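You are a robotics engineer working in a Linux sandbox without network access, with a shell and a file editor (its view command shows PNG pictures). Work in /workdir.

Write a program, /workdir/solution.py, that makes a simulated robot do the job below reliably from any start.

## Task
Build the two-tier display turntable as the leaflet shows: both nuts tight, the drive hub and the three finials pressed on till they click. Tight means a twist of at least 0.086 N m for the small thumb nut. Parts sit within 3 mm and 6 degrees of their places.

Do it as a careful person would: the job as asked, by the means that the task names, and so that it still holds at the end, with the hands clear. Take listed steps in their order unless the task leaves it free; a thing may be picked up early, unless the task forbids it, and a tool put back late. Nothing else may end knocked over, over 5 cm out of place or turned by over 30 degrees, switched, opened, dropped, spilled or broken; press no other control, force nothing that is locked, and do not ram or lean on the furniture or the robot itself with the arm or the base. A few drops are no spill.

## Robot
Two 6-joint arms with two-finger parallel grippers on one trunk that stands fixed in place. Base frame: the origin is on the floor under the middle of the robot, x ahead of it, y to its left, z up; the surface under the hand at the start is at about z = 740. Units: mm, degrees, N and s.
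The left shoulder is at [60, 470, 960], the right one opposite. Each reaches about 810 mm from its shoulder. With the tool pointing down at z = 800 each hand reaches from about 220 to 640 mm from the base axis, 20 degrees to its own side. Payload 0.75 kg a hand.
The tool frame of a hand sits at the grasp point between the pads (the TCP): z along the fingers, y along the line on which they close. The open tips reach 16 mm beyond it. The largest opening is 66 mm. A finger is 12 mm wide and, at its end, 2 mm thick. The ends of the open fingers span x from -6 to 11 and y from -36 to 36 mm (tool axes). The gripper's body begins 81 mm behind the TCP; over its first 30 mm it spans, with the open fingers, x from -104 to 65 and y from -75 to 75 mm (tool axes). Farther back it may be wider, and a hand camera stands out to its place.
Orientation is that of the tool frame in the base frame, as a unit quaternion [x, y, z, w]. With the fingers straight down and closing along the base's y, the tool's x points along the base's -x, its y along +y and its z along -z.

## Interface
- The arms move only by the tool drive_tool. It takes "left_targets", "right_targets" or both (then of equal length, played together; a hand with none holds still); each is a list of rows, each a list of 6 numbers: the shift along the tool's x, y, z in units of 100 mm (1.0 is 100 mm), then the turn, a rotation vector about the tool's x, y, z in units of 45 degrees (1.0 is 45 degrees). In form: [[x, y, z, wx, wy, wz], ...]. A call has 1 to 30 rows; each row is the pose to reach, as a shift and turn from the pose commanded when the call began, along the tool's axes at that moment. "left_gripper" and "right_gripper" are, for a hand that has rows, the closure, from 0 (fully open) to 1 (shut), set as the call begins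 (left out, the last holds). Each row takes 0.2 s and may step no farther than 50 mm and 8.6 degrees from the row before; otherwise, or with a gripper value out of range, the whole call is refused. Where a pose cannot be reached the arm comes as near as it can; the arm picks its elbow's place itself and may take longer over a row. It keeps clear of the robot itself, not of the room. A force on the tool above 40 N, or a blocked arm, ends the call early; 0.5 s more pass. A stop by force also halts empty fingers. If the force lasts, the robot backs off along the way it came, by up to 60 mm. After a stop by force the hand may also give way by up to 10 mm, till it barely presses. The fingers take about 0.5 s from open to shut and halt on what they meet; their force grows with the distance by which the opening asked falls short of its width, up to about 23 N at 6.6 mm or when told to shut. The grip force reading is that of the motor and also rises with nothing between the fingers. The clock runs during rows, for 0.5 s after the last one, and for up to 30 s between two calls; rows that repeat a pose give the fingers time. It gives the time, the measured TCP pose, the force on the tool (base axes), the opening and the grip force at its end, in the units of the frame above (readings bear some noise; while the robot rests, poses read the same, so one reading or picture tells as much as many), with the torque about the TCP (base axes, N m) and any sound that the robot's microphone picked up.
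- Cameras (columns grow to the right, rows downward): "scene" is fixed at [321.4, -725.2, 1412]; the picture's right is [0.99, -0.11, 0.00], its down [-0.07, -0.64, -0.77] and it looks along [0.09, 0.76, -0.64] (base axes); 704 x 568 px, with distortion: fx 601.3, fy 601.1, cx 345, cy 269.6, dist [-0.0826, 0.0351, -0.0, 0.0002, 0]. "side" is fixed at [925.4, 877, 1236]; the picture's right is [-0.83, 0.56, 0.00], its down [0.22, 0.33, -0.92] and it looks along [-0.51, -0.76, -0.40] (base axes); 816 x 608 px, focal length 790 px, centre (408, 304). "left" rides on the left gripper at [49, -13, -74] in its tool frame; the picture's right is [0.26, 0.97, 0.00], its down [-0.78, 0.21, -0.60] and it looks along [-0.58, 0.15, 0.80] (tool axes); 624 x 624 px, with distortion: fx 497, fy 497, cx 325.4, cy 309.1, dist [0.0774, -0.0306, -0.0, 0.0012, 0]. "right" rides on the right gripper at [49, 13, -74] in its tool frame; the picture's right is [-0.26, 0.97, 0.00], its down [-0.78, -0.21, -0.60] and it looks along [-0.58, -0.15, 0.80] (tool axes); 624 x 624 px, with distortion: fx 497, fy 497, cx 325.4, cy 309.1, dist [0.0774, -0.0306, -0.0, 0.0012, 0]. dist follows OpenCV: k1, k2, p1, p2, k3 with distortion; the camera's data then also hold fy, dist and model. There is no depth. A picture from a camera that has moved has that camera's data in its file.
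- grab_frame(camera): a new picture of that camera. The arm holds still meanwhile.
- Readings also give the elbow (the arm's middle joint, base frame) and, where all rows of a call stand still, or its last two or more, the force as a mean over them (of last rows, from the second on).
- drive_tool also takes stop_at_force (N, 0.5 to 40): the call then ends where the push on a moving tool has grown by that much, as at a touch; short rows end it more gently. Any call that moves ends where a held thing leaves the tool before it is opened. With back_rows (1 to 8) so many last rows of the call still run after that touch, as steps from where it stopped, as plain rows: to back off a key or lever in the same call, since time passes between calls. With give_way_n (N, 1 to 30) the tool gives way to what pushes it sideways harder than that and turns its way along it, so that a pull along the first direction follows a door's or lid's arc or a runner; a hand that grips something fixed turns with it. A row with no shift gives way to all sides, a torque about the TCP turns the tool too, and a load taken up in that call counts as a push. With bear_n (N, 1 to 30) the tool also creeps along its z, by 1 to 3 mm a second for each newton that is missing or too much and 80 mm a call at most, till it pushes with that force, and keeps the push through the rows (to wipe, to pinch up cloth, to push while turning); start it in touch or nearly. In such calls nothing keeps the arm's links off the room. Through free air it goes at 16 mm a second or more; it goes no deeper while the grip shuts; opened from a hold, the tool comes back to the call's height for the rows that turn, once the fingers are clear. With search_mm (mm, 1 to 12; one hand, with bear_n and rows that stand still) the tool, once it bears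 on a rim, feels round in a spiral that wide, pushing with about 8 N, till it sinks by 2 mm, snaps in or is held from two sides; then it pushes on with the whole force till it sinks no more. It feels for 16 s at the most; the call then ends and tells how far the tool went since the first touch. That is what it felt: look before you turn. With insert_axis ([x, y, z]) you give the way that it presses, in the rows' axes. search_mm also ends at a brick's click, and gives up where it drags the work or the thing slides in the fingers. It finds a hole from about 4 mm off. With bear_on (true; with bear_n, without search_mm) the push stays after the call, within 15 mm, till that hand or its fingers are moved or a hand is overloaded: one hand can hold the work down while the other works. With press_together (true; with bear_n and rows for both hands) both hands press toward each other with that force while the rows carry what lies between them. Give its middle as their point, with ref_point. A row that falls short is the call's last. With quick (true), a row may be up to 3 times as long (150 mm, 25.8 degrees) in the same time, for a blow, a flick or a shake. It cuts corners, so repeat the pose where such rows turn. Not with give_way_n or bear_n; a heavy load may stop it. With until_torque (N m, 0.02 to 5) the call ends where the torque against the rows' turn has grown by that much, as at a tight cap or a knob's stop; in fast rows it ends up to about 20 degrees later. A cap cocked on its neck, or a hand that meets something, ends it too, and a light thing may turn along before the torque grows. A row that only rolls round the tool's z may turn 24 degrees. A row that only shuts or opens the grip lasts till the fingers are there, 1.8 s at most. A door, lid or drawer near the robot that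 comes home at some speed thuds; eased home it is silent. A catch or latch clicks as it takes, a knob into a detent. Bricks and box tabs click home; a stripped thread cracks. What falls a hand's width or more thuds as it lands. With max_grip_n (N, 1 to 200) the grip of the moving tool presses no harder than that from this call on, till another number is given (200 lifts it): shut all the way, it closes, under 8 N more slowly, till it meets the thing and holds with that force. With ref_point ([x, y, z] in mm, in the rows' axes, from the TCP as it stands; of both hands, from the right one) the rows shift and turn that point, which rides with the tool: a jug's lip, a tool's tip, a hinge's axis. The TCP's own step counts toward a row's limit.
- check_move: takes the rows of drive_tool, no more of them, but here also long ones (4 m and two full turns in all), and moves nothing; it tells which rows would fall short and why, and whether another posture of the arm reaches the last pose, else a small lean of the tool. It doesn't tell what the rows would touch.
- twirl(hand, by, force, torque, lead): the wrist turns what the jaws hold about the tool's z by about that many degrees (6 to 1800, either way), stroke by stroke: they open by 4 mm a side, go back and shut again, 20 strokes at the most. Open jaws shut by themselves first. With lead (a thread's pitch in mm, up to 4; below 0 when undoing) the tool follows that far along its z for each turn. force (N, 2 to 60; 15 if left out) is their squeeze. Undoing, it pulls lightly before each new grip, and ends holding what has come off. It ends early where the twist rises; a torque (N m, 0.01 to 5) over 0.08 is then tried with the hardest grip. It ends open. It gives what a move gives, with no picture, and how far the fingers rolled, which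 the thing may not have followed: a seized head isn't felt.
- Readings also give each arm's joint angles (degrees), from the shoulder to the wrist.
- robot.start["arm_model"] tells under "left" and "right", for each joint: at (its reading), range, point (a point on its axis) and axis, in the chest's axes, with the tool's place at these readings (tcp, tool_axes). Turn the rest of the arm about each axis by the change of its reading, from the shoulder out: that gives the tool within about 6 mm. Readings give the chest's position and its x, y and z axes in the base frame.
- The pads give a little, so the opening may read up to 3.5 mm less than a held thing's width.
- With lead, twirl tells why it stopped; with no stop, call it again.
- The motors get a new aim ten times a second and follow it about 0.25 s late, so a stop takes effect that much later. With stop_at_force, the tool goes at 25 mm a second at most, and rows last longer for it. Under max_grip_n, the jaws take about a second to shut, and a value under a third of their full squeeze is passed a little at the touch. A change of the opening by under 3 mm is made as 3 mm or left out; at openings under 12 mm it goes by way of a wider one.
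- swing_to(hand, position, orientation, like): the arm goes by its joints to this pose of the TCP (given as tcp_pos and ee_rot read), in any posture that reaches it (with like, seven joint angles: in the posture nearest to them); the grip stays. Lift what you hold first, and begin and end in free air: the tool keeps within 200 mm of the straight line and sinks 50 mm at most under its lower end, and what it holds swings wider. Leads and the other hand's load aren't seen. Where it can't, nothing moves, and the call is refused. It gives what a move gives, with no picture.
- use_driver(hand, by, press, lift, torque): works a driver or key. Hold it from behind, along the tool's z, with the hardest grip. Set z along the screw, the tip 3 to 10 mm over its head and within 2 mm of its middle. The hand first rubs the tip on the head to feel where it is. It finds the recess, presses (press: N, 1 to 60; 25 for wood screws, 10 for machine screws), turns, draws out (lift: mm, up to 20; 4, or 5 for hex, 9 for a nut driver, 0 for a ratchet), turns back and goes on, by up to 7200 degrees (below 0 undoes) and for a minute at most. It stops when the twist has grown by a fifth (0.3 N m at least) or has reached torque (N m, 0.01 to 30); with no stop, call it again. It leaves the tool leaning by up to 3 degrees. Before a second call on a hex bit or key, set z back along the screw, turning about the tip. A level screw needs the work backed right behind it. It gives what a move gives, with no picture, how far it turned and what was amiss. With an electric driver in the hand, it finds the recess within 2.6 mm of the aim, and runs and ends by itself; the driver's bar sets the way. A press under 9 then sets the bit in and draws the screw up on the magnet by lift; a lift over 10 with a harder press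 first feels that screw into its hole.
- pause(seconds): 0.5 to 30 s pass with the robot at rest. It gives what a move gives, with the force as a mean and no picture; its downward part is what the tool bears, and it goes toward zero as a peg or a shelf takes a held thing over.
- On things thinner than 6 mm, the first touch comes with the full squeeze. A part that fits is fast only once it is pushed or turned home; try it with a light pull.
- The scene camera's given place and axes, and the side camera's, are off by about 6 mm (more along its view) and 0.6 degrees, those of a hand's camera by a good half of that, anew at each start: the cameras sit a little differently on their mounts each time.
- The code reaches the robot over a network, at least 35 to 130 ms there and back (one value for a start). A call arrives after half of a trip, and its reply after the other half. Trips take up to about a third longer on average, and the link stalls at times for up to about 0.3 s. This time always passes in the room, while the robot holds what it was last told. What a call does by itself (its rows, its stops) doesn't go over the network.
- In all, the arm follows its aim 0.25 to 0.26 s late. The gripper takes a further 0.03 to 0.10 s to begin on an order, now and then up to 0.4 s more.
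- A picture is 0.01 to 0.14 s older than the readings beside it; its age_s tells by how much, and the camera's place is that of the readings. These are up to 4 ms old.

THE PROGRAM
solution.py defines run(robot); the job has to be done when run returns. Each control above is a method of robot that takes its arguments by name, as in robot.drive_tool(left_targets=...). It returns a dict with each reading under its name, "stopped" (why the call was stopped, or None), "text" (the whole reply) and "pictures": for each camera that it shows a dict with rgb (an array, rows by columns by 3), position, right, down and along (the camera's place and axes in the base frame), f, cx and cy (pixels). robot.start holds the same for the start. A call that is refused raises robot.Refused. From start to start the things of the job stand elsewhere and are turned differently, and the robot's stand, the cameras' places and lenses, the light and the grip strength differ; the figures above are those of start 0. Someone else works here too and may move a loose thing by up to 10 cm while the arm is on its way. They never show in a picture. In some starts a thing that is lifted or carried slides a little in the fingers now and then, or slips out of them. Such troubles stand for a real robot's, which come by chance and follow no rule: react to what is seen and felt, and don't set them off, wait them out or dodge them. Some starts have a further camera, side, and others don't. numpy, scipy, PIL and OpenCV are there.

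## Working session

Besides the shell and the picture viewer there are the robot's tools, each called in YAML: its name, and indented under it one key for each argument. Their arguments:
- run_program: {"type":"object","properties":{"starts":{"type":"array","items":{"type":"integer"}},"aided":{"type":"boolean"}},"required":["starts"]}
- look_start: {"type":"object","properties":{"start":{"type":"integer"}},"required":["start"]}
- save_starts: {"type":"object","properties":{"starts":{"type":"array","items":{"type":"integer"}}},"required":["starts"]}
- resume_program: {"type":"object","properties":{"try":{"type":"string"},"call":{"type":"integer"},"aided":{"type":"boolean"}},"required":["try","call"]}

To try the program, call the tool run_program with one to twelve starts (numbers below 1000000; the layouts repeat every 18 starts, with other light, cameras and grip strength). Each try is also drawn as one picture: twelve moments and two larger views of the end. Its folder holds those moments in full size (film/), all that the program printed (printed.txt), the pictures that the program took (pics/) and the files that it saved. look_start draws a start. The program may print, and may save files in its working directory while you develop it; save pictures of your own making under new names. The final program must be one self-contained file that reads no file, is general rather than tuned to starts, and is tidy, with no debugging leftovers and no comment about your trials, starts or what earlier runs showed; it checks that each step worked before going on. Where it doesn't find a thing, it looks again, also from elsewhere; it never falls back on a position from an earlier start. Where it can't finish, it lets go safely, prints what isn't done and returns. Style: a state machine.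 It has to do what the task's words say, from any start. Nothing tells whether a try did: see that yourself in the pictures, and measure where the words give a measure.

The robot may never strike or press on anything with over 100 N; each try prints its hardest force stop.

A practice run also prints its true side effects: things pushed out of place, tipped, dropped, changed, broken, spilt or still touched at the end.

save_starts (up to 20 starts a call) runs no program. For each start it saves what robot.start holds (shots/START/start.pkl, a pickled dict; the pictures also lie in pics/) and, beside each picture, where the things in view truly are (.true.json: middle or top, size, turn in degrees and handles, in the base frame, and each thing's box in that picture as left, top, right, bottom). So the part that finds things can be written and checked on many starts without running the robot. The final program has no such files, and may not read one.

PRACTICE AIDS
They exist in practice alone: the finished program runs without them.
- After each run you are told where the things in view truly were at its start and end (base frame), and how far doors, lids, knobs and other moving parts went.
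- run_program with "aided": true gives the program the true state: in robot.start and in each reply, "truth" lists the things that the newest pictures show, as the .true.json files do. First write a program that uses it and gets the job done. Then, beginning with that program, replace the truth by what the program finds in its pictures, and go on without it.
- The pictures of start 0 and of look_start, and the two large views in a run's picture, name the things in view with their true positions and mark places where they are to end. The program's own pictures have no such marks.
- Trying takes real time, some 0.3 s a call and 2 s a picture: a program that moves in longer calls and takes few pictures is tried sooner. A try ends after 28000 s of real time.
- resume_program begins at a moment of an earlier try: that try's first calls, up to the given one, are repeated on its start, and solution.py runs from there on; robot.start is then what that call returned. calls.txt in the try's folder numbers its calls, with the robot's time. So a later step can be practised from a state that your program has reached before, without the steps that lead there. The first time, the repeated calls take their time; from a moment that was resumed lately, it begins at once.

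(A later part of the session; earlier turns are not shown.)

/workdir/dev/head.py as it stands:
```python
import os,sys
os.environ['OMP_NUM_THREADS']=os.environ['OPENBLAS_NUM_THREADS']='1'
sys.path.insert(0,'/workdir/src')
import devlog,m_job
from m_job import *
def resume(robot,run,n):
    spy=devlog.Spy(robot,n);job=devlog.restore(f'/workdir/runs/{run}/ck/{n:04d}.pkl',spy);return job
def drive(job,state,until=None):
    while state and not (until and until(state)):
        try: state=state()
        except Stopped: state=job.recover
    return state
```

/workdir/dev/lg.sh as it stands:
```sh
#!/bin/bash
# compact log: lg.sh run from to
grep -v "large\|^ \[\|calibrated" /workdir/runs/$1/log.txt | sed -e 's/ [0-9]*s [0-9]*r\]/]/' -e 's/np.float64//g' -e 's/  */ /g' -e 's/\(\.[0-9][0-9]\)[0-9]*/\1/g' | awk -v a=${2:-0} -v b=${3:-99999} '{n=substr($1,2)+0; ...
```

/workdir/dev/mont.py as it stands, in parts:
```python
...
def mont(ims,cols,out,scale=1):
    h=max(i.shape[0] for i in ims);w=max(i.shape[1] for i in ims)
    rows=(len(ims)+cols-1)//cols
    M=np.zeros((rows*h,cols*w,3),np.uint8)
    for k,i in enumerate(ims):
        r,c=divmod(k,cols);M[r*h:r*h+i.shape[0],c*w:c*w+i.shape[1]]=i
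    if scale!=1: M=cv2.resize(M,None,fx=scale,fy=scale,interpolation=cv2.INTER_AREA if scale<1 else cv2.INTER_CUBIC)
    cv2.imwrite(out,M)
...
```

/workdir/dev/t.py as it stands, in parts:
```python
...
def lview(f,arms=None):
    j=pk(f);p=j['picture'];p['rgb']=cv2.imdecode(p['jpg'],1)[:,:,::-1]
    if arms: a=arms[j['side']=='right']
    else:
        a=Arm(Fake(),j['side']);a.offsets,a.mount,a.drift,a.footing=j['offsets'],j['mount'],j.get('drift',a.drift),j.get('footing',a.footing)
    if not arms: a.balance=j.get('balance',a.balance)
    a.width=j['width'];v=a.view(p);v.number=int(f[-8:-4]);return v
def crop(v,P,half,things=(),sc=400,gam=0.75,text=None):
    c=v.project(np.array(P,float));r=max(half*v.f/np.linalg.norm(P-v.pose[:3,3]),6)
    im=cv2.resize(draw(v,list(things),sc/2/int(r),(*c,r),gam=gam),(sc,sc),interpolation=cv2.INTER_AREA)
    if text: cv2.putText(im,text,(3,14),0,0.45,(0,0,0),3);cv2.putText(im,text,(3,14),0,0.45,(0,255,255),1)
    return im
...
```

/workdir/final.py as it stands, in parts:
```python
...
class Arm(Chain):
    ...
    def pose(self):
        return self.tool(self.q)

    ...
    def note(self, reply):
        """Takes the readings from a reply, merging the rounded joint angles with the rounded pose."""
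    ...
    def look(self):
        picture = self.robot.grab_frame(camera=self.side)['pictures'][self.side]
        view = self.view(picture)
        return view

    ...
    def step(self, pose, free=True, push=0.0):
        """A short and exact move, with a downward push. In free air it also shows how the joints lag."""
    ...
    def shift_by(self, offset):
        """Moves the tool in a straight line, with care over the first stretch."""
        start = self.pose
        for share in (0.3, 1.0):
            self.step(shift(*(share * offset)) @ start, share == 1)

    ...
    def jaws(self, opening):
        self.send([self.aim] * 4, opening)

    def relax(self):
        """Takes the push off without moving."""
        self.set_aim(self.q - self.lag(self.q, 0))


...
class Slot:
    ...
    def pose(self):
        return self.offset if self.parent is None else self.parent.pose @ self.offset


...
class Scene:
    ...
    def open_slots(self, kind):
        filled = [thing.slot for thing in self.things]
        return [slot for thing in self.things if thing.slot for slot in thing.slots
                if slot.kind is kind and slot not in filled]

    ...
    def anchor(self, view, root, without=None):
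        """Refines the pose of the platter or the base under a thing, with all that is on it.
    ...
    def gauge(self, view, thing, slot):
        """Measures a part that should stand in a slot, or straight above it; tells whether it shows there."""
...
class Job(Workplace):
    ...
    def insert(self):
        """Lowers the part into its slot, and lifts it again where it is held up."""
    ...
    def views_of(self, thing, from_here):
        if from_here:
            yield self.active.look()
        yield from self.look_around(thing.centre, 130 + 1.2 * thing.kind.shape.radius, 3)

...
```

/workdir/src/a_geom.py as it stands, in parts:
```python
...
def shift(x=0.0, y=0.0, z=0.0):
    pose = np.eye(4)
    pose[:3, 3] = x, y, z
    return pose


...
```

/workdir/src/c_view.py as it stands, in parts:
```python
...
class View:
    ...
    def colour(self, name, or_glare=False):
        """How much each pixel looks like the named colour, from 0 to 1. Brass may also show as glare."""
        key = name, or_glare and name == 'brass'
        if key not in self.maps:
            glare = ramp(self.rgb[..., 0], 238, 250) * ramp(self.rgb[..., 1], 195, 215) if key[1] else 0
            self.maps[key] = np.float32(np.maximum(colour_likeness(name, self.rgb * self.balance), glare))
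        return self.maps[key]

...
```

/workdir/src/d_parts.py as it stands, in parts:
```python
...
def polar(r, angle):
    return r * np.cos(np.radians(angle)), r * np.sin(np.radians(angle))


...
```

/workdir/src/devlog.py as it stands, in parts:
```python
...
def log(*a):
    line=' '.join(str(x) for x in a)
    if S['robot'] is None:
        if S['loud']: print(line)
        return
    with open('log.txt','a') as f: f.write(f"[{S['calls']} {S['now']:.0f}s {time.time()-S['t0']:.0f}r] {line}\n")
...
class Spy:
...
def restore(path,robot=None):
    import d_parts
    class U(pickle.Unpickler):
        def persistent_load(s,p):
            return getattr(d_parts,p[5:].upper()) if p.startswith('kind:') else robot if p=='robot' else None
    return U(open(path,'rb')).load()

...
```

View /tmp/m.png

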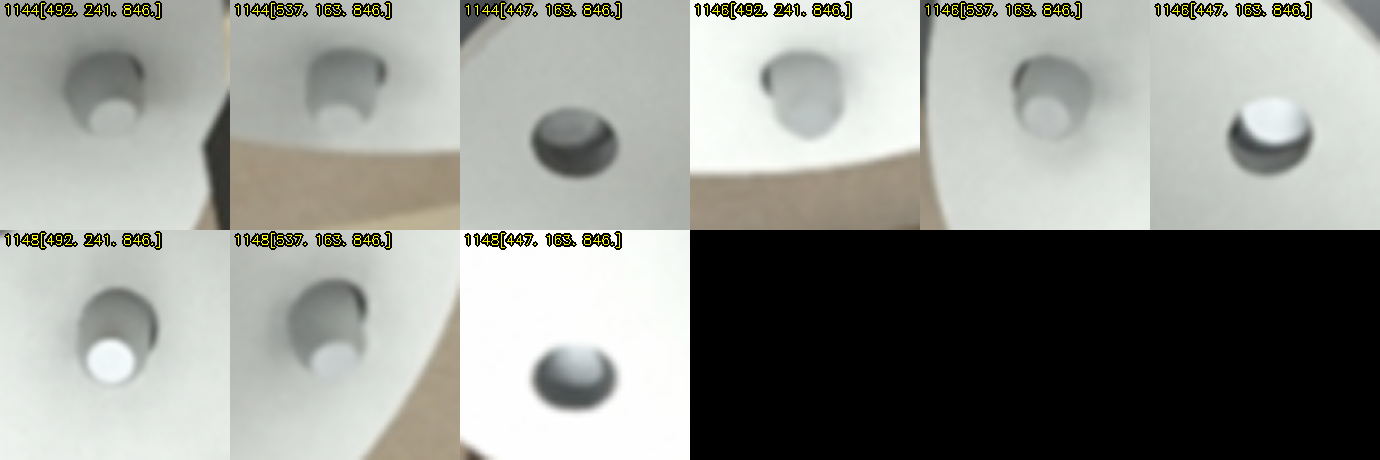

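```bash
cd /workdir && sed -n '/^def large_guesses\|^def best_yaw\|^def fit_large/,$p' src/h_find.py | sed -n 1,105p; sed -n 1,30p src/h_find.py
```

```text
def best_yaw(view, shape, pose, others=()):
    """By how much to turn a disc about its axis so that its three holes, sleeves or pillars lie where they show."""
    coarse = view.shrunk(1.4 / view.scale_at(pose[:3, 3]))

    def agreement(yaw):
        edges = coarse.edges(shape, pose @ rz(yaw), others)
        marks = np.abs(np.linalg.norm(edges.points[:, :2], axis=1) - PILLAR_RADIUS) < 10
        return coarse.agreement(edges, pose @ rz(yaw))[marks] if marks.any() else np.zeros(1)

    here = agreement(0)
    if here.mean() > 0.42 and len(here) > 20:
        return 0.0
    gain, yaw = max(((agreement(yaw) - 0.25).sum(), yaw) for yaw in np.arange(-60, 60, 1.5))
    log('   yaw', round(here.mean(), 2), len(here), yaw, round(gain, 1), agreement(yaw).mean().round(2))  # dev
    return yaw if gain > max((here - 0.25).sum(), 0) + 5 else 0.0


def fit_large(view, kind, guess, reach, others=()):
    """A large thing in a view, from a guess that may be off by some pixels and, at first, in size."""
    best = None
    for nearer in (0, 12, -12, 24, -24):
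        towards = unit(view.pose[:3, 3] - guess[:3, 3]) * nearer
        pose = view.slide(kind.shape, shift(*towards) @ guess, reach, others)[0]
        loose = doubt(pose, [20, 20, 20, 6, 6, 6])
        pose = view.fit(kind.shape, pose, loose, (10, 8, 6, 4, 3, 2, 1.5), others).pose
        if kind is not BASE:
            pose = pose @ rz(best_yaw(view, kind.shape, pose, others))
        fit = view.fit(kind.shape, pose, loose, (3, 1.5, 1.2), others)
        if best is None or fit.score > best.score:
            best = fit
        if best.score > 0.55:
            break
    return best


def fit_near(view, shape, pose, up, others):
    """The fit of a large shape that lies within a few mm of a pose; up is the doubt about its height."""
    stiffness, best = doubt(pose, [3, 3, up, 0.3, 0.3, 1.5]), None
    starts = [pose, view.slide(shape, pose, 10, others)[0]] + [shift(*polar(3, a)) @ pose for a in range(0, 360, 90)]
    for number, start in enumerate(starts):
        fit = view.fit(shape, start, stiffness, (3, 2, 1.3, 1.2), others, pose)
        best = fit if best is None or fit.score > best.score else best
        if best.score > (0.62 if number else 0.7):
            break
    return best


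def find_moved(view, shape, pose, others):
    """The fit of a large shape that may have slid and turned on the level."""
    edges = view.edges(shape, pose, others)
    coarse, options = view.shrunk(0.8 / view.scale_at(pose[:3, 3])), []
    if len(edges.points) < 120:
        return Fit(pose, 0.0, 0, None)
    for x, y, yaw in product((-30, -10, 10, 30), (-30, -10, 10, 30), (-5, 0, 5)):
        start, score = coarse.slide(shape, shift(x, y) @ pose @ rz(yaw), 10, others)
        options.append((score, placed(start, view.on_level(view.project(start[:3, 3]), pose[2, 3]))))
    fits = []
    for _, start in sorted(options, key=lambda option: -option[0])[:4]:
        stiffness = doubt(start, [15, 15, 1.0, 0.3, 0.3, 4])
        rough = coarse.fit(shape, start, stiffness, (4, 3, 2, 1.5), others)
        fits.append(view.fit(shape, rough.pose, stiffness, (3, 2, 1.3, 1.2), others, start))
    return max(fits, key=lambda fit: fit.score)


def find_large(views, kind):
    """The best sighting of the base, the platter or the tier in some views, as (view, fit), or None."""
    face = {BASE: 4, PLATTER: 5, TIER: 4.9}[kind]
    yaws, turns = (range(-45, 45, 6), (0, 90, 180, 270)) if kind is BASE else (range(0, 120, 10), (0,))
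    options = [(score, k, pose) for k, view in enumerate(views)
               for score, pose in peaks(view, kind, TABLE_TOP + 19, face, yaws, 2)]
    found = []
    for _, k, pose in sorted(options, key=lambda option: -option[0])[:5]:
        fit = max((fit_large(views[k], kind, pose @ rz(yaw), 8) for yaw in turns), key=lambda fit: fit.score)
        log('large', kind.name, k, round(_, 2), round(fit.score, 2), fit.count, to_twist(fit.pose))  # dev
        if fit.score > 0.45 and fit.count > 0.3 * len(kind.shape.edges) and abs(fit.pose[2, 3] - pose[2, 3]) < 35:
            found.append((views[k], fit))
            if fit.score > 0.65:
                break
    return max(found, key=lambda sighting: sighting[1].score, default=None)


def fit_fingers(arm, view):
    """The camera's pose on the gripper from the fingers' edges, and how well they fit."""
    view = copy(view)
    view.pose, view.blockers, pose = arm.listed_mount, [], np.eye(4)
    stiffness = doubt(pose, [4, 4, 4, 0.4, 0.4, 0.4])
    fit = view.fit(finger_shape(round(view.width)), pose, stiffness, (30, 20, 12, 6, 3, 1.5, 1.2))
    return inv(fit.pose) @ arm.listed_mount, fit.score


def mat_balance(sightings):
    """The gains that give the mat around the sighted things its known colour."""
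    colours = []
    for view, thing, fit in sightings:
        ring = [polar(thing.kind.shape.radius + r, a) for r in (20, 35, 50) for a in range(0, 360, 6)]
        ring = np.c_[fit.pose[:2, 3] + ring, np.full(len(ring), fit.pose[2, 3] - PLATE)]
        uv = view.project(ring)
        colours.append(sample(view.rgb, uv[None])[0, view.bare_of_fingers(uv)] + 4)
    colours = np.concatenate(colours)
    return MAT_COLOUR / np.median(colours / colours[:, 1:2], axis=0)


def sight_landmarks(views, landmarks, reach):
    """The (view, landmark, fit) sightings of landmarks that lie within some pixels of where they are expected."""
    sightings = []
from g_world import *  # dev

# ---------------------------------------------------------------------------
# Finding large things in pictures, and calibrating the arms on them
# ---------------------------------------------------------------------------

MAT_COLOUR = np.array([1.12, 1.0, 0.825])


def peaks(view, kind, level, face, yaws, count=3):
    """Likely poses of a flat thing at a level, from the edges of its face at that height."""
    grid = np.stack(np.meshgrid(*[np.arange(-450, 450, 2.5)] * 2, [0], indexing='ij'), -1)[:, :, 0]
    grid += view.on_level(view.middle, level + face)
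    uv = view.project(grid)
    lab = sample(cv2.GaussianBlur(view.lab, (0, 0), 1.2), uv)
    gx, gy = np.gradient(lab, axis=(0, 1))
    scale = view.bare_of_fingers(uv) / ((gx**2 + gy**2).sum(2) + (0.04 * (lab[..., 0] + 30))**2)
    fields = [cv2.GaussianBlur(np.float32(f.sum(2) * scale), (0, 0), 1.0) for f in (gx**2 - gy**2, 2 * gx * gy)]
    edges = kind.shape.edges
    edges = edges[(np.abs(edges[:, 2] - face) < 4.5) & (np.abs(edges[:, 5]) < 0.1)]
    reach = int(np.abs(edges[:, :2]).max() * 1.45 / 2.5) + 1
    best, best_yaw = np.full(uv.shape[:2], -1.0), np.zeros(uv.shape[:2])
    for yaw in yaws:
        cells = np.round(apply(rz(yaw), edges[:, :3])[:, :2] / 2.5).astype(int) + reach
        angle = 2 * (np.arctan2(edges[:, 4], edges[:, 3]) + np.radians(yaw + 90))
        score = 0
        for field, weight in zip(fields, (np.cos(angle), np.sin(angle))):
            kernel = np.zeros((2 * reach + 1,) * 2, np.float32)
            np.add.at(kernel, tuple(cells.T), weight / len(edges))
            score = score + cv2.filter2D(field, -1, kernel, borderType=cv2.BORDER_CONSTANT)
```

```bash
cd /workdir && cat > solution.py <<'E'
import sys;sys.path.insert(0,'/workdir/dev')
from head import *
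def run(robot):
    job=devlog.restore('/workdir/runs/034_start5/ck/1059.pkl',devlog.Spy(robot,1095))
    arm=job.arms[0];job.active=arm;arm.note(robot.start);arm.relax()
    job.arms[1].note(robot.start);job.arms[1].aim=job.arms[1].q
    tier=job.scene.all(TIER)[0];slot=job.scene.open_slots(TIER)[0]
    p0=arm.pose;arm.payload=0.09
    log('start',p0[:3,3])
    for k in range(8):
        t=shift(*polar(1.5,90*k+45*(k>3)),arm.pose[2,3]-p0[2,3]-2)@p0
        arm.step(t,False,6);log('wiggle',k,arm.pose[:3,3]-p0[:3,3],arm.reply['left_contact_force'])
    arm.look()
    for k in range(4):
        t=shift(0,0,arm.pose[2,3]-p0[2,3]-2)@p0@rz(3*(-1)**k)
        arm.step(t,False,6);log('yaw',k,arm.pose[:3,3]-p0[:3,3],arm.reply['left_contact_force'])
    arm.look()
    for f in (10,14,18):
        t=shift(0,0,arm.pose[2,3]-p0[2,3]-2)@p0
        arm.step(t,False,f);log('push',f,arm.pose[:3,3]-p0[:3,3],arm.reply['left_contact_force'])
    arm.look()
    arm.relax();arm.jaws(46);arm.payload=0;arm.shift_by(42*UP)
    tier.pose=slot.pose;tier.slot=slot
    for view in job.views_of(tier,False):
        job.scene.anchor(view,slot.parent,tier);job.scene.gauge(view,tier,slot)
E
```

```text
(no output)
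```

resume_program:
  try: "034_start5"
  call: 1095

```text
start 5: the program ran to its end; ended at 1604 s after 30 calls; force stops 0; side effects: none; picture: runs/035_start5/film.png
truly, at the start (base frame, mm): green gear motor middle [658.0, 218.0, 767.0], turned -109.0 degrees; roller bracket middle [362.0, 123.0, 766.0], turned -180.0 degrees; orange roller middle [365.0, 35.0, 762.0], turned -176.0 degrees; roller bracket middle [361.0, 581.0, 766.0], turned 108.0 degrees; orange roller middle [365.0, -23.0, 762.0], turned -176.0 degrees; roller bracket middle [442.0, 311.0, 766.0], turned -23.0 degrees; orange roller middle [365.0, -81.0, 762.0], turned -176.0 degrees; roller bracket middle [326.0, 432.0, 766.0], turned 150.0 degrees; orange roller middle [365.0, -139.0, 762.0], turned -176.0 degrees; black platter middle [562.0, 517.0, 768.0], turned 34.0 degrees; pillar middle [505.0, 40.0, 788.0], turned -90.0 degrees; pillar middle [505.0, -10.0, 788.0], turned -90.0 degrees; pillar middle [505.0, -60.0, 788.0], turned -90.0 degrees; white upper tier middle [595.0, -120.0, 771.0], turned -90.0 degrees; small thumb nut middle [343.0, 184.0, 755.0], turned 15.0 degrees; small thumb nut middle [358.0, -176.0, 755.0], turned 52.0 degrees
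truly, at the end (base frame, mm): green gear motor middle [490.0, 165.0, 779.0], turned -90.0 degrees; roller bracket middle [441.0, 239.0, 778.0], turned 135.0 degrees; orange roller middle [441.0, 142.0, 791.0], turned 134.0 degrees; roller bracket middle [441.0, 142.0, 778.0], turned 45.0 degrees; orange roller middle [538.0, 238.0, 791.0], turned -45.0 degrees; roller bracket middle [538.0, 239.0, 778.0], turned -135.0 degrees; orange roller middle [537.0, 143.0, 791.0], turned -135.0 degrees; roller bracket middle [538.0, 143.0, 778.0], turned 135.0 degrees; orange roller middle [441.0, 238.0, 791.0], turned 45.0 degrees; black platter middle [489.0, 190.0, 813.0], turned 0.0 degrees; pillar middle [533.0, 164.0, 848.0], turned -75.0 degrees; pillar middle [489.0, 242.0, 848.0], turned -79.0 degrees; pillar middle [443.0, 165.0, 847.0], turned 161.0 degrees; white upper tier middle [490.0, 191.0, 888.0], turned -1.0 degrees; small thumb nut middle [461.0, 177.0, 787.0], turned 15.0 degrees; small thumb nut middle [518.0, 177.0, 787.0], turned 117.0 degrees
```

```bash
cd /workdir && cut -c1-120 runs/035_start5/log.txt; ls runs/035_start5/pics | tail -8 | tr '\n' ' '; ls runs/035_start5/film | tr '\n' ' '
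```

```text
[1096 1573s 3r] start [496.13 187.94 902.2 ]
[1097 1574s 6r] wiggle 0 [ 0.52 -0.33 -0.24] [-13.4, 7.0, 6.4]
[1098 1574s 9r] wiggle 1 [ 0.16  1.62 -0.11] [15.2, -11.0, 5.5]
[1099 1575s 12r] wiggle 2 [-0.01  0.14 -0.03] [9.3, -3.1, 14.9]
[1100 1576s 15r] wiggle 3 [ 0.65 -0.34 -0.25] [-11.5, 9.7, 5.1]
[1101 1577s 17r] wiggle 4 [ 1.3   0.09 -0.37] [12.3, -8.4, 17.7]
[1102 1578s 20r] wiggle 5 [-0.91  1.24 -0.05] [15.6, -9.5, 5.2]
[1103 1579s 23r] wiggle 6 [-0.01 -0.5  -0.03] [-11.7, 9.4, 5.0]
[1104 1580s 25r] wiggle 7 [ 1.24 -0.64 -0.09] [-13.2, 9.3, 5.7]
[1106 1581s 29r] yaw 0 [-0.26  0.76 -0.45] [15.2, -9.3, 5.6]
[1107 1582s 32r] yaw 1 [-0.83 -0.99 -0.68] [-9.9, 6.8, 5.7]
[1108 1583s 35r] yaw 2 [ 0.82 -0.27 -0.9 ] [-5.6, 4.1, 9.4]
[1109 1584s 38r] yaw 3 [-0.17 -1.09 -0.74] [-6.0, 4.9, 10.8]
[1111 1585s 41r] push 10 [ 0.13  0.06 -0.94] [4.0, -2.4, 14.2]
[1112 1586s 44r] push 14 [ 0.1   0.16 -0.97] [3.7, -0.5, 18.8]
[1113 1586s 46r] push 18 [ 0.47  0.06 -1.53] [8.4, -2.9, 23.4]
[1121 1595s 58r] anchor platter 0.77 271 [-1.11 -0.5  -0.23  0.04  0.1  -0.61]
[1121 1595s 58r] gauge tier 0.37 301 [-0.64  0.13  4.01] [-5.97  2.37 -0.48]
[1123 1600s 61r] anchor platter 0.7 305 [-0.21 -0.05  0.29  0.18 -0.12 -0.25]
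[1123 1600s 61r] gauge tier 0.63 300 [0.12 0.58 5.6 ] [-7.36  4.27 -0.14]
[1125 1604s 64r] anchor platter 0.78 250 [ 0.44  0.15  0.31  0.17 -0.22  0.23]
[1125 1604s 64r] gauge tier 0.52 279 [0.32 0.29 5.71] [-7.21  4.16 -0.45]
1174_left.json 1174_left.png 1181_left.json 1181_left.png 1183_left.json 1183_left.png 1185_left.json 1185_left.png 00_0s.png 01_38s.png 02_98s.png 03_187s.png 04_264s.png 05_368s.png 06_570s.png 07_788s.png 08_973s.png 09_1136s.png 10_1397s.png 11_1604s.png 
```

```bash
cd /workdir && dev/lg.sh 034_start5 770 1000 | grep -E "plan|LOSE|found|study|reloc|PUT|DROP|held" | cut -c1-110; ls runs/034_start5/dbg | awk '$0>"0885" && $0<"1020"' | grep -v "anchor\|gauge" | tr '\n' ' '
```

```text
[772] plan roller [ 365. -140. 761.] left to [444. 238. 789.] True costs 3.9 2.3 tilt 33
[774] relocate cradled 0.69 228 [ 0.19 0.01 0.06 0.01 -0.14 0.2 ]
[777] relocate cradled 0.69 235 [ 0.04 0.15 0.03 0.16 -0.48 0.03]
[792] held 0.89 [ 0.24 -0.17 -0.44 0.04 0.24 -0.08]
[795] held 0.88 [ 0.21 -0.05 -0.36 -0.03 -0.61 0.06]
[812] plan platter [566. 515. 765.] left to [492. 189. 801.] True costs 0.1 0.0 tilt 6
[816] relocate platter 0.69 238 [-0.61 0.48 0.18 0.04 -0.29 -0.13]
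[819] relocate platter 0.65 223 [ 0.33 0.09 0.07 -0.14 -0.03 -0.04]
[828] held 0.66 [-0.03 0.49 -0.52 -0.22 0.34 -0.33]
[831] held 0.65 [-0. 0.03 -0. 0.04 0. 0. ]
[845] plan pillar [506. 39. 786.] left to [537. 163. 807.] True costs 1.1 0.6 tilt 15
[847] relocate standing 0.48 244 [-0.3 0.01 0.51 0.09 0.08 -0. ]
[850] relocate standing 0.47 242 [ 0.19 0.04 -0.17 0.01 -0.01 -0. ]
[864] held 0.73 [ 0.35 -0.11 0.16 0.1 -1.71 -0.02]
[868] held 0.76 [-0. -0. -0.02 -0.07 -0.14 0.02]
[890] plan pillar [419. 375. 755.] left to [447. 163. 807.] True costs 5.1 7.3 tilt 40
[892] relocate pillar 0.22 147 [ 3.01 -3.34 -1.46 1.79 -0.19 -0. ]
[892] LOSE pillar [419. 375. 755.]
[910] found pillar VAGUE [417. 371. 753.] [-126. 2. 127.]
[916] study pillar [417. 371. 753.] [385. 372. 753.] [('pillar', 0.25, 89), ('pillar', 0.25, 89), ('pillar', 0
[916] found pillar [418. 372. 754.] [-125. 3. 127.]
[916] plan pillar [506. -11. 786.] left to [492. 241. 807.] True costs 2.1 1.6 tilt 25
[918] relocate standing 0.45 235 [-0.23 0.02 0.78 -0.09 -0.07 -0. ]
[921] relocate standing 0.45 235 [ 0.23 0. -0.58 0. 0.01 0. ]
[935] held 0.71 [-0.27 1.14 -0.28 0.76 -0.72 -0.35]
[938] held 0.67 [-0.1 0.03 0.15 -0.03 0.2 0.02]
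[953] plan pillar [418. 372. 754.] left to [525. 501. 756.] False costs 0.0 22.0 tilt 1
[955] relocate pillar 0.31 181 [ 2.32 -0.38 -2.52 0.04 0.24 -0. ]
[958] relocate pillar 0.29 179 [-0.6 -0.66 0. -0.45 0.46 0. ]
[971] held 0.36 [ 0.54 1.45 -0.78 0. -1.78 0.71]
[974] held 0.37 [-0.04 0.04 0.06 -0.01 -0.11 0.49]
[981] plan pillar [525. 539. 754.] left to [446. 163. 807.] True costs 6.3 6.1 tilt 45
[983] relocate pillar 0.3 162 [ 2.35 -8.3 -0.72 -1.69 -0.79 -0. ]
[989] plan pillar [532. 538. 752.] left to [446. 163. 807.] True costs 5.8 6.1 tilt 44
[991] relocate pillar 0.3 153 [-0.39 0.37 0.01 0.08 -0.71 -0. ]
[996] relocate pillar 0.33 165 [-1.01 -0.24 1.42 -0.02 -0.25 -0. ]
0892_relocate.jpg 0916_study912.jpg 0916_study914.jpg 0916_study916.jpg 0918_relocate.jpg 0921_relocate.jpg 0935_held.jpg 0938_held.jpg 0955_relocate.jpg 0958_relocate.jpg 0971_held.jpg 0974_held.jpg 0983_relocate.jpg 0991_relocate.jpg 0996_relocate.jpg 1014_held.jpg 1017_held.jpg 
```

```bash
cd /workdir && export OMP_NUM_THREADS=1 && cat > /tmp/a.py <<'E'
import sys;sys.path.insert(0,'/workdir/dev')
from t import *
ims=[cv2.imread(f'runs/034_start5/dbg/{f}.jpg')[20:400,100:570] for f in ('0892_relocate','0916_study912','0971_held')]
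ims+=[np.uint8(255*(lview(f'runs/034_start5/views/{n:04d}.pkl').rgb/255)**0.75)[20:400,100:570,::-1] for n in (892,912,971)]
mont(ims,3,'/tmp/m.png')
E
python /tmp/a.py
```

```text
(no output)
```

View /tmp/m.png

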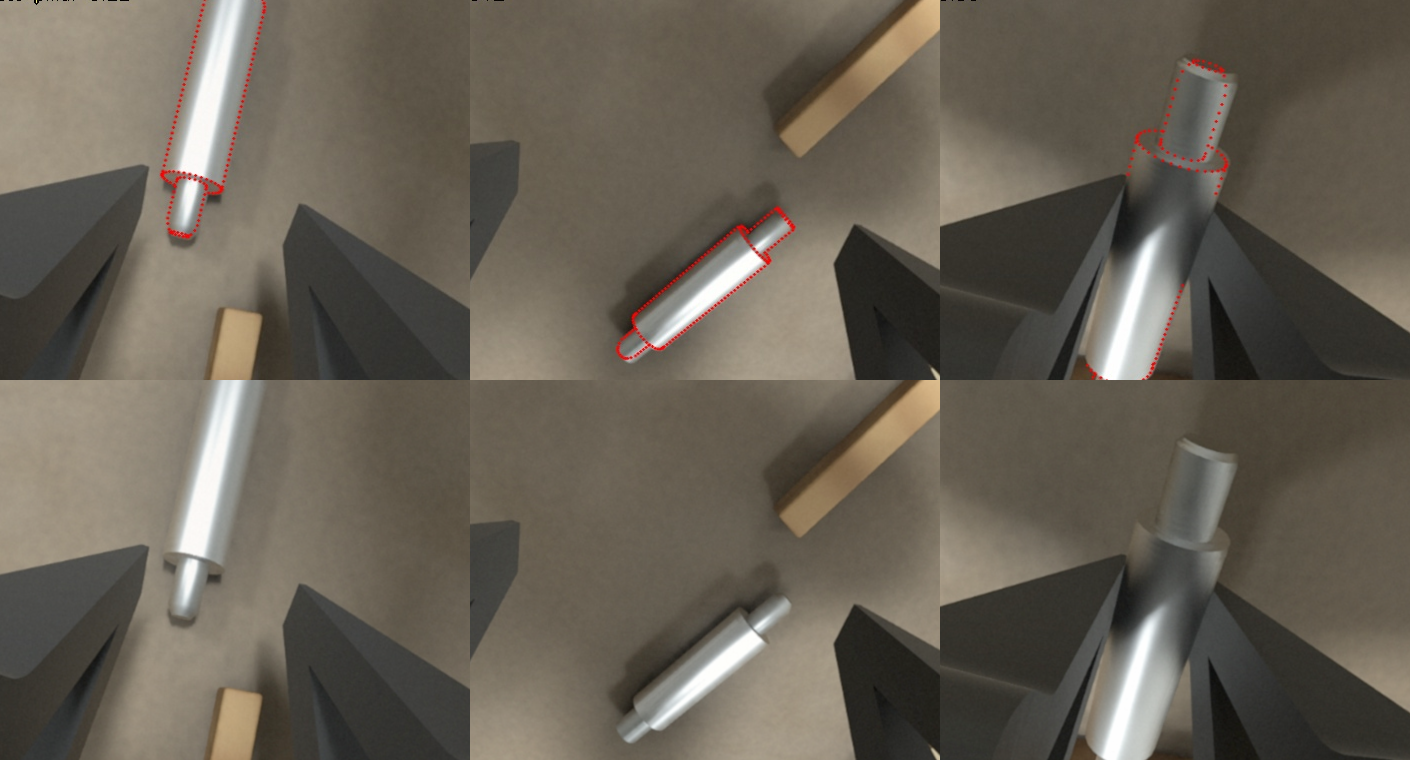

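```bash
cd /workdir && export OMP_NUM_THREADS=1 && dev/lg.sh 034_start13 64 1100 | grep -E "pillar" | cut -c1-90; cat > /tmp/a.py <<'E'
import sys;sys.path.insert(0,'/workdir/dev')
from t import *
ims=[];ms=[]
for run,n,P in (('5',892,(418,372,755)),('5',894,(418,372,755)),('5',898,(418,372,755)),('5',914,(418,372,755)),('5',916,(418,372,755)),('5',991,(532,538,752))):
    v=lview(f'runs/034_start{run}/views/{n:04d}.pkl');ims.append(crop(v,np.array(P),48,sc=230))
    v.rgb=255*v.colour('grey')[...,None].repeat(3,2);ms.append(crop(v,np.array(P),48,sc=230))
mont(ims+ms,6,'/tmp/m.png')
E
python /tmp/a.py; sed -n '/def close/,/def clearance/p' src/b_shape.py
```

```text
[100] plan pillar [556. 95. 788.] left to [446. 386. 757.] False costs 6.1 27.1 tilt 45
[867] plan pillar [556. -5. 788.] left to [586. 221. 808.] True costs 4.0 2.3 tilt 30
[913] gauge pillar 0.38 141 [ 0.15 -0.01 -0.04] [ 0.1 -0.04 -0. ]
[913] plan pillar [556. 45. 788.] left to [538. 299. 808.] True costs 2.2 1.0 tilt 20
[954] gauge pillar 0.58 141 [0.06 0.17 0.09] [-0.1 -0.37 0. ]
[954] plan pillar [480. 404. 757.] left to [495. 219. 809.] True costs 6.1 6.1 tilt 45
[956] relocate pillar 0.11 151 [-3.95 2.82 -0.02 -0.58 0.95 -0. ]
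[956] LOSE pillar [480. 404. 757.]
[968] gauge pillar 0.56 141 [-0.22 0.13 0.01] [0.27 0.08 0. ]
[968] gauge pillar 0.65 141 [ 0.11 -0.05 0.04] [ 0.01 -0.05 -0. ]
[1032] patch 1032 [('pillar', 0.43, 0.24)] [451. 380. 753.]
[1040] patch 1032 [('pillar', 0.43, 0.24)] [451. 380. 753.]
[1040] found pillar VAGUE [484. 399. 753.] [-24. 88. 24.]
[1047] study pillar [484. 399. 753.] [512. 415. 753.] [('pillar', 0.25, 90), ('pillar', 0.
[1047] found pillar [484. 398. 755.] [-24. 87. 24.]
[1047] plan pillar [484. 398. 755.] left to [496. 219. 809.] True costs 9.6 8.2 tilt 42
[1049] relocate pillar 0.32 150 [-1.04 -0.16 -0.63 -0.15 -0.07 0. ]
[1053] relocate pillar 0.34 159 [-0.31 -0.04 0.42 -0.04 -0.12 0. ]
[1081] gauge pillar 0.22 133 [-0.06 0.12 -0.31] [ 0.37 0.08 -0. ]
[1083] gauge pillar 0.45 142 [-0. -0. 0.88] [-0.15 -0.51 -0. ]
[1085] gauge pillar 0.58 142 [-0.23 0.07 0.19] [-0.07 -0.16 -0. ]
[1085] gauge pillar 0.66 142 [ 0.1 -0.1 0.27] [ 0.29 -0.15 0. ]
[1085] gauge pillar 0.5 141 [ 0.13 0.05 -0.09] [0.05 0.08 0. ]
    def close(self):
        """Works out the solids' faces and drops the edges that are buried or flush."""
        faces = [np.unique(ConvexHull(s).equations.round(4), axis=0) for s in self.solids]
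        self.faces = np.concatenate(faces).astype(np.float32)
        self.first = np.cumsum([0] + [len(f) for f in faces[:-1]])
        self.corners = np.concatenate(self.solids)
        self.centre = (self.corners.min(0) + self.corners.max(0)) / 2
        self.radius = np.linalg.norm(self.corners - self.centre, axis=1).max()
        painted = np.concatenate([s for s, colour in zip(self.solids, self.colours) if colour] or self.solids)
        self.painted = (painted.min(0) + painted.max(0)) / 2
        self.cones = np.reshape(self.cones, (-1, 8))
        lines = np.concatenate(self.lines) if self.lines else np.zeros((0, 7))
        u = unit(np.cross(lines[:, 3:6], [0.31, 0.55, 0.77]))
        v = np.cross(lines[:, 3:6], u)
        probes = [lines[:, :3] + 0.2 * (u * np.cos(a) + v * np.sin(a)) for a in np.arange(12) * np.pi / 6]
        filled = sum((self.clearance(p) < 0).astype(int) for p in probes)
        self.kept = (lines[:, 6] == 0) | ((filled != 6) & (filled < 12))
        self.edges = lines[self.kept, :6]
        return self

    def clearance(self, points):Traceback (most recent call last):
  File "/tmp/a.py", line 5, in <module>
    v=lview(f'runs/034_start{run}/views/{n:04d}.pkl');ims.append(crop(v,np.array(P),48,sc=230))
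  File "/workdir/dev/t.py", line 11, in lview
    j=pk(f);p=j['picture'];p['rgb']=cv2.imdecode(p['jpg'],1)[:,:,::-1]
  File "/workdir/dev/d.py", line 6, in pk
    def pk(f): return pickle.load(open(f,'rb'))
                                  ~~~~^^^^^^^^
FileNotFoundError: [Errno 2] No such file or directory: 'runs/034_start5/views/0894.pkl'
```

View /tmp/m.png

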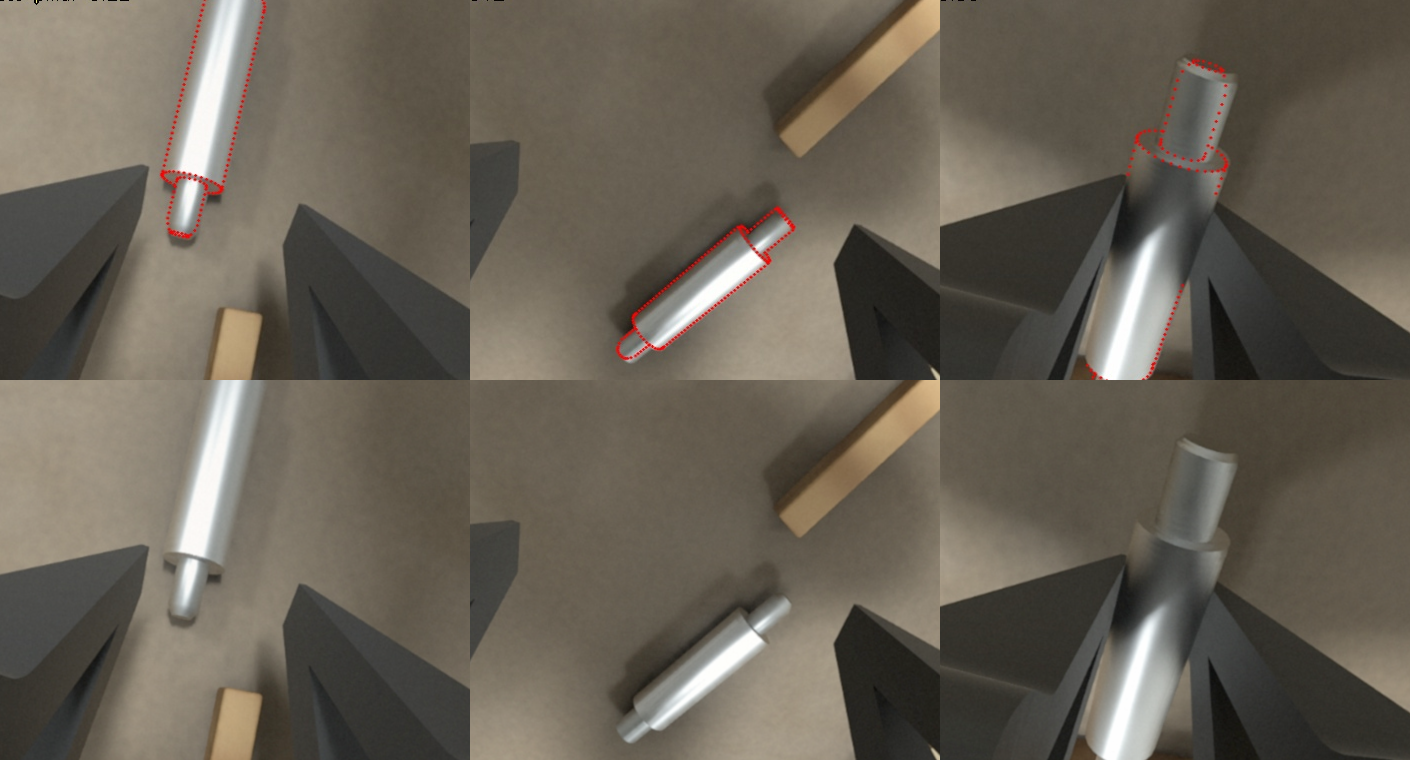

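```bash
cd /workdir && export OMP_NUM_THREADS=1 && cat > /tmp/a.py <<'E'
import sys;sys.path.insert(0,'/workdir/dev')
from t import *
ims=[];ms=[]
for run,n,P in (('5',892,(418,372,755)),('5',910,(418,372,755)),('5',914,(418,372,755)),('13',956,(484,399,755)),('13',1032,(484,399,755)),('13',1047,(484,399,755))):
    v=lview(f'runs/034_start{run}/views/{n:04d}.pkl');ims.append(crop(v,np.array(P),48,sc=230))
    v.rgb=255*v.colour('grey')[...,None].repeat(3,2);ms.append(crop(v,np.array(P),48,sc=230))
mont(ims+ms,6,'/tmp/m.png')
E
python /tmp/a.py
```

```text
(no output)
```

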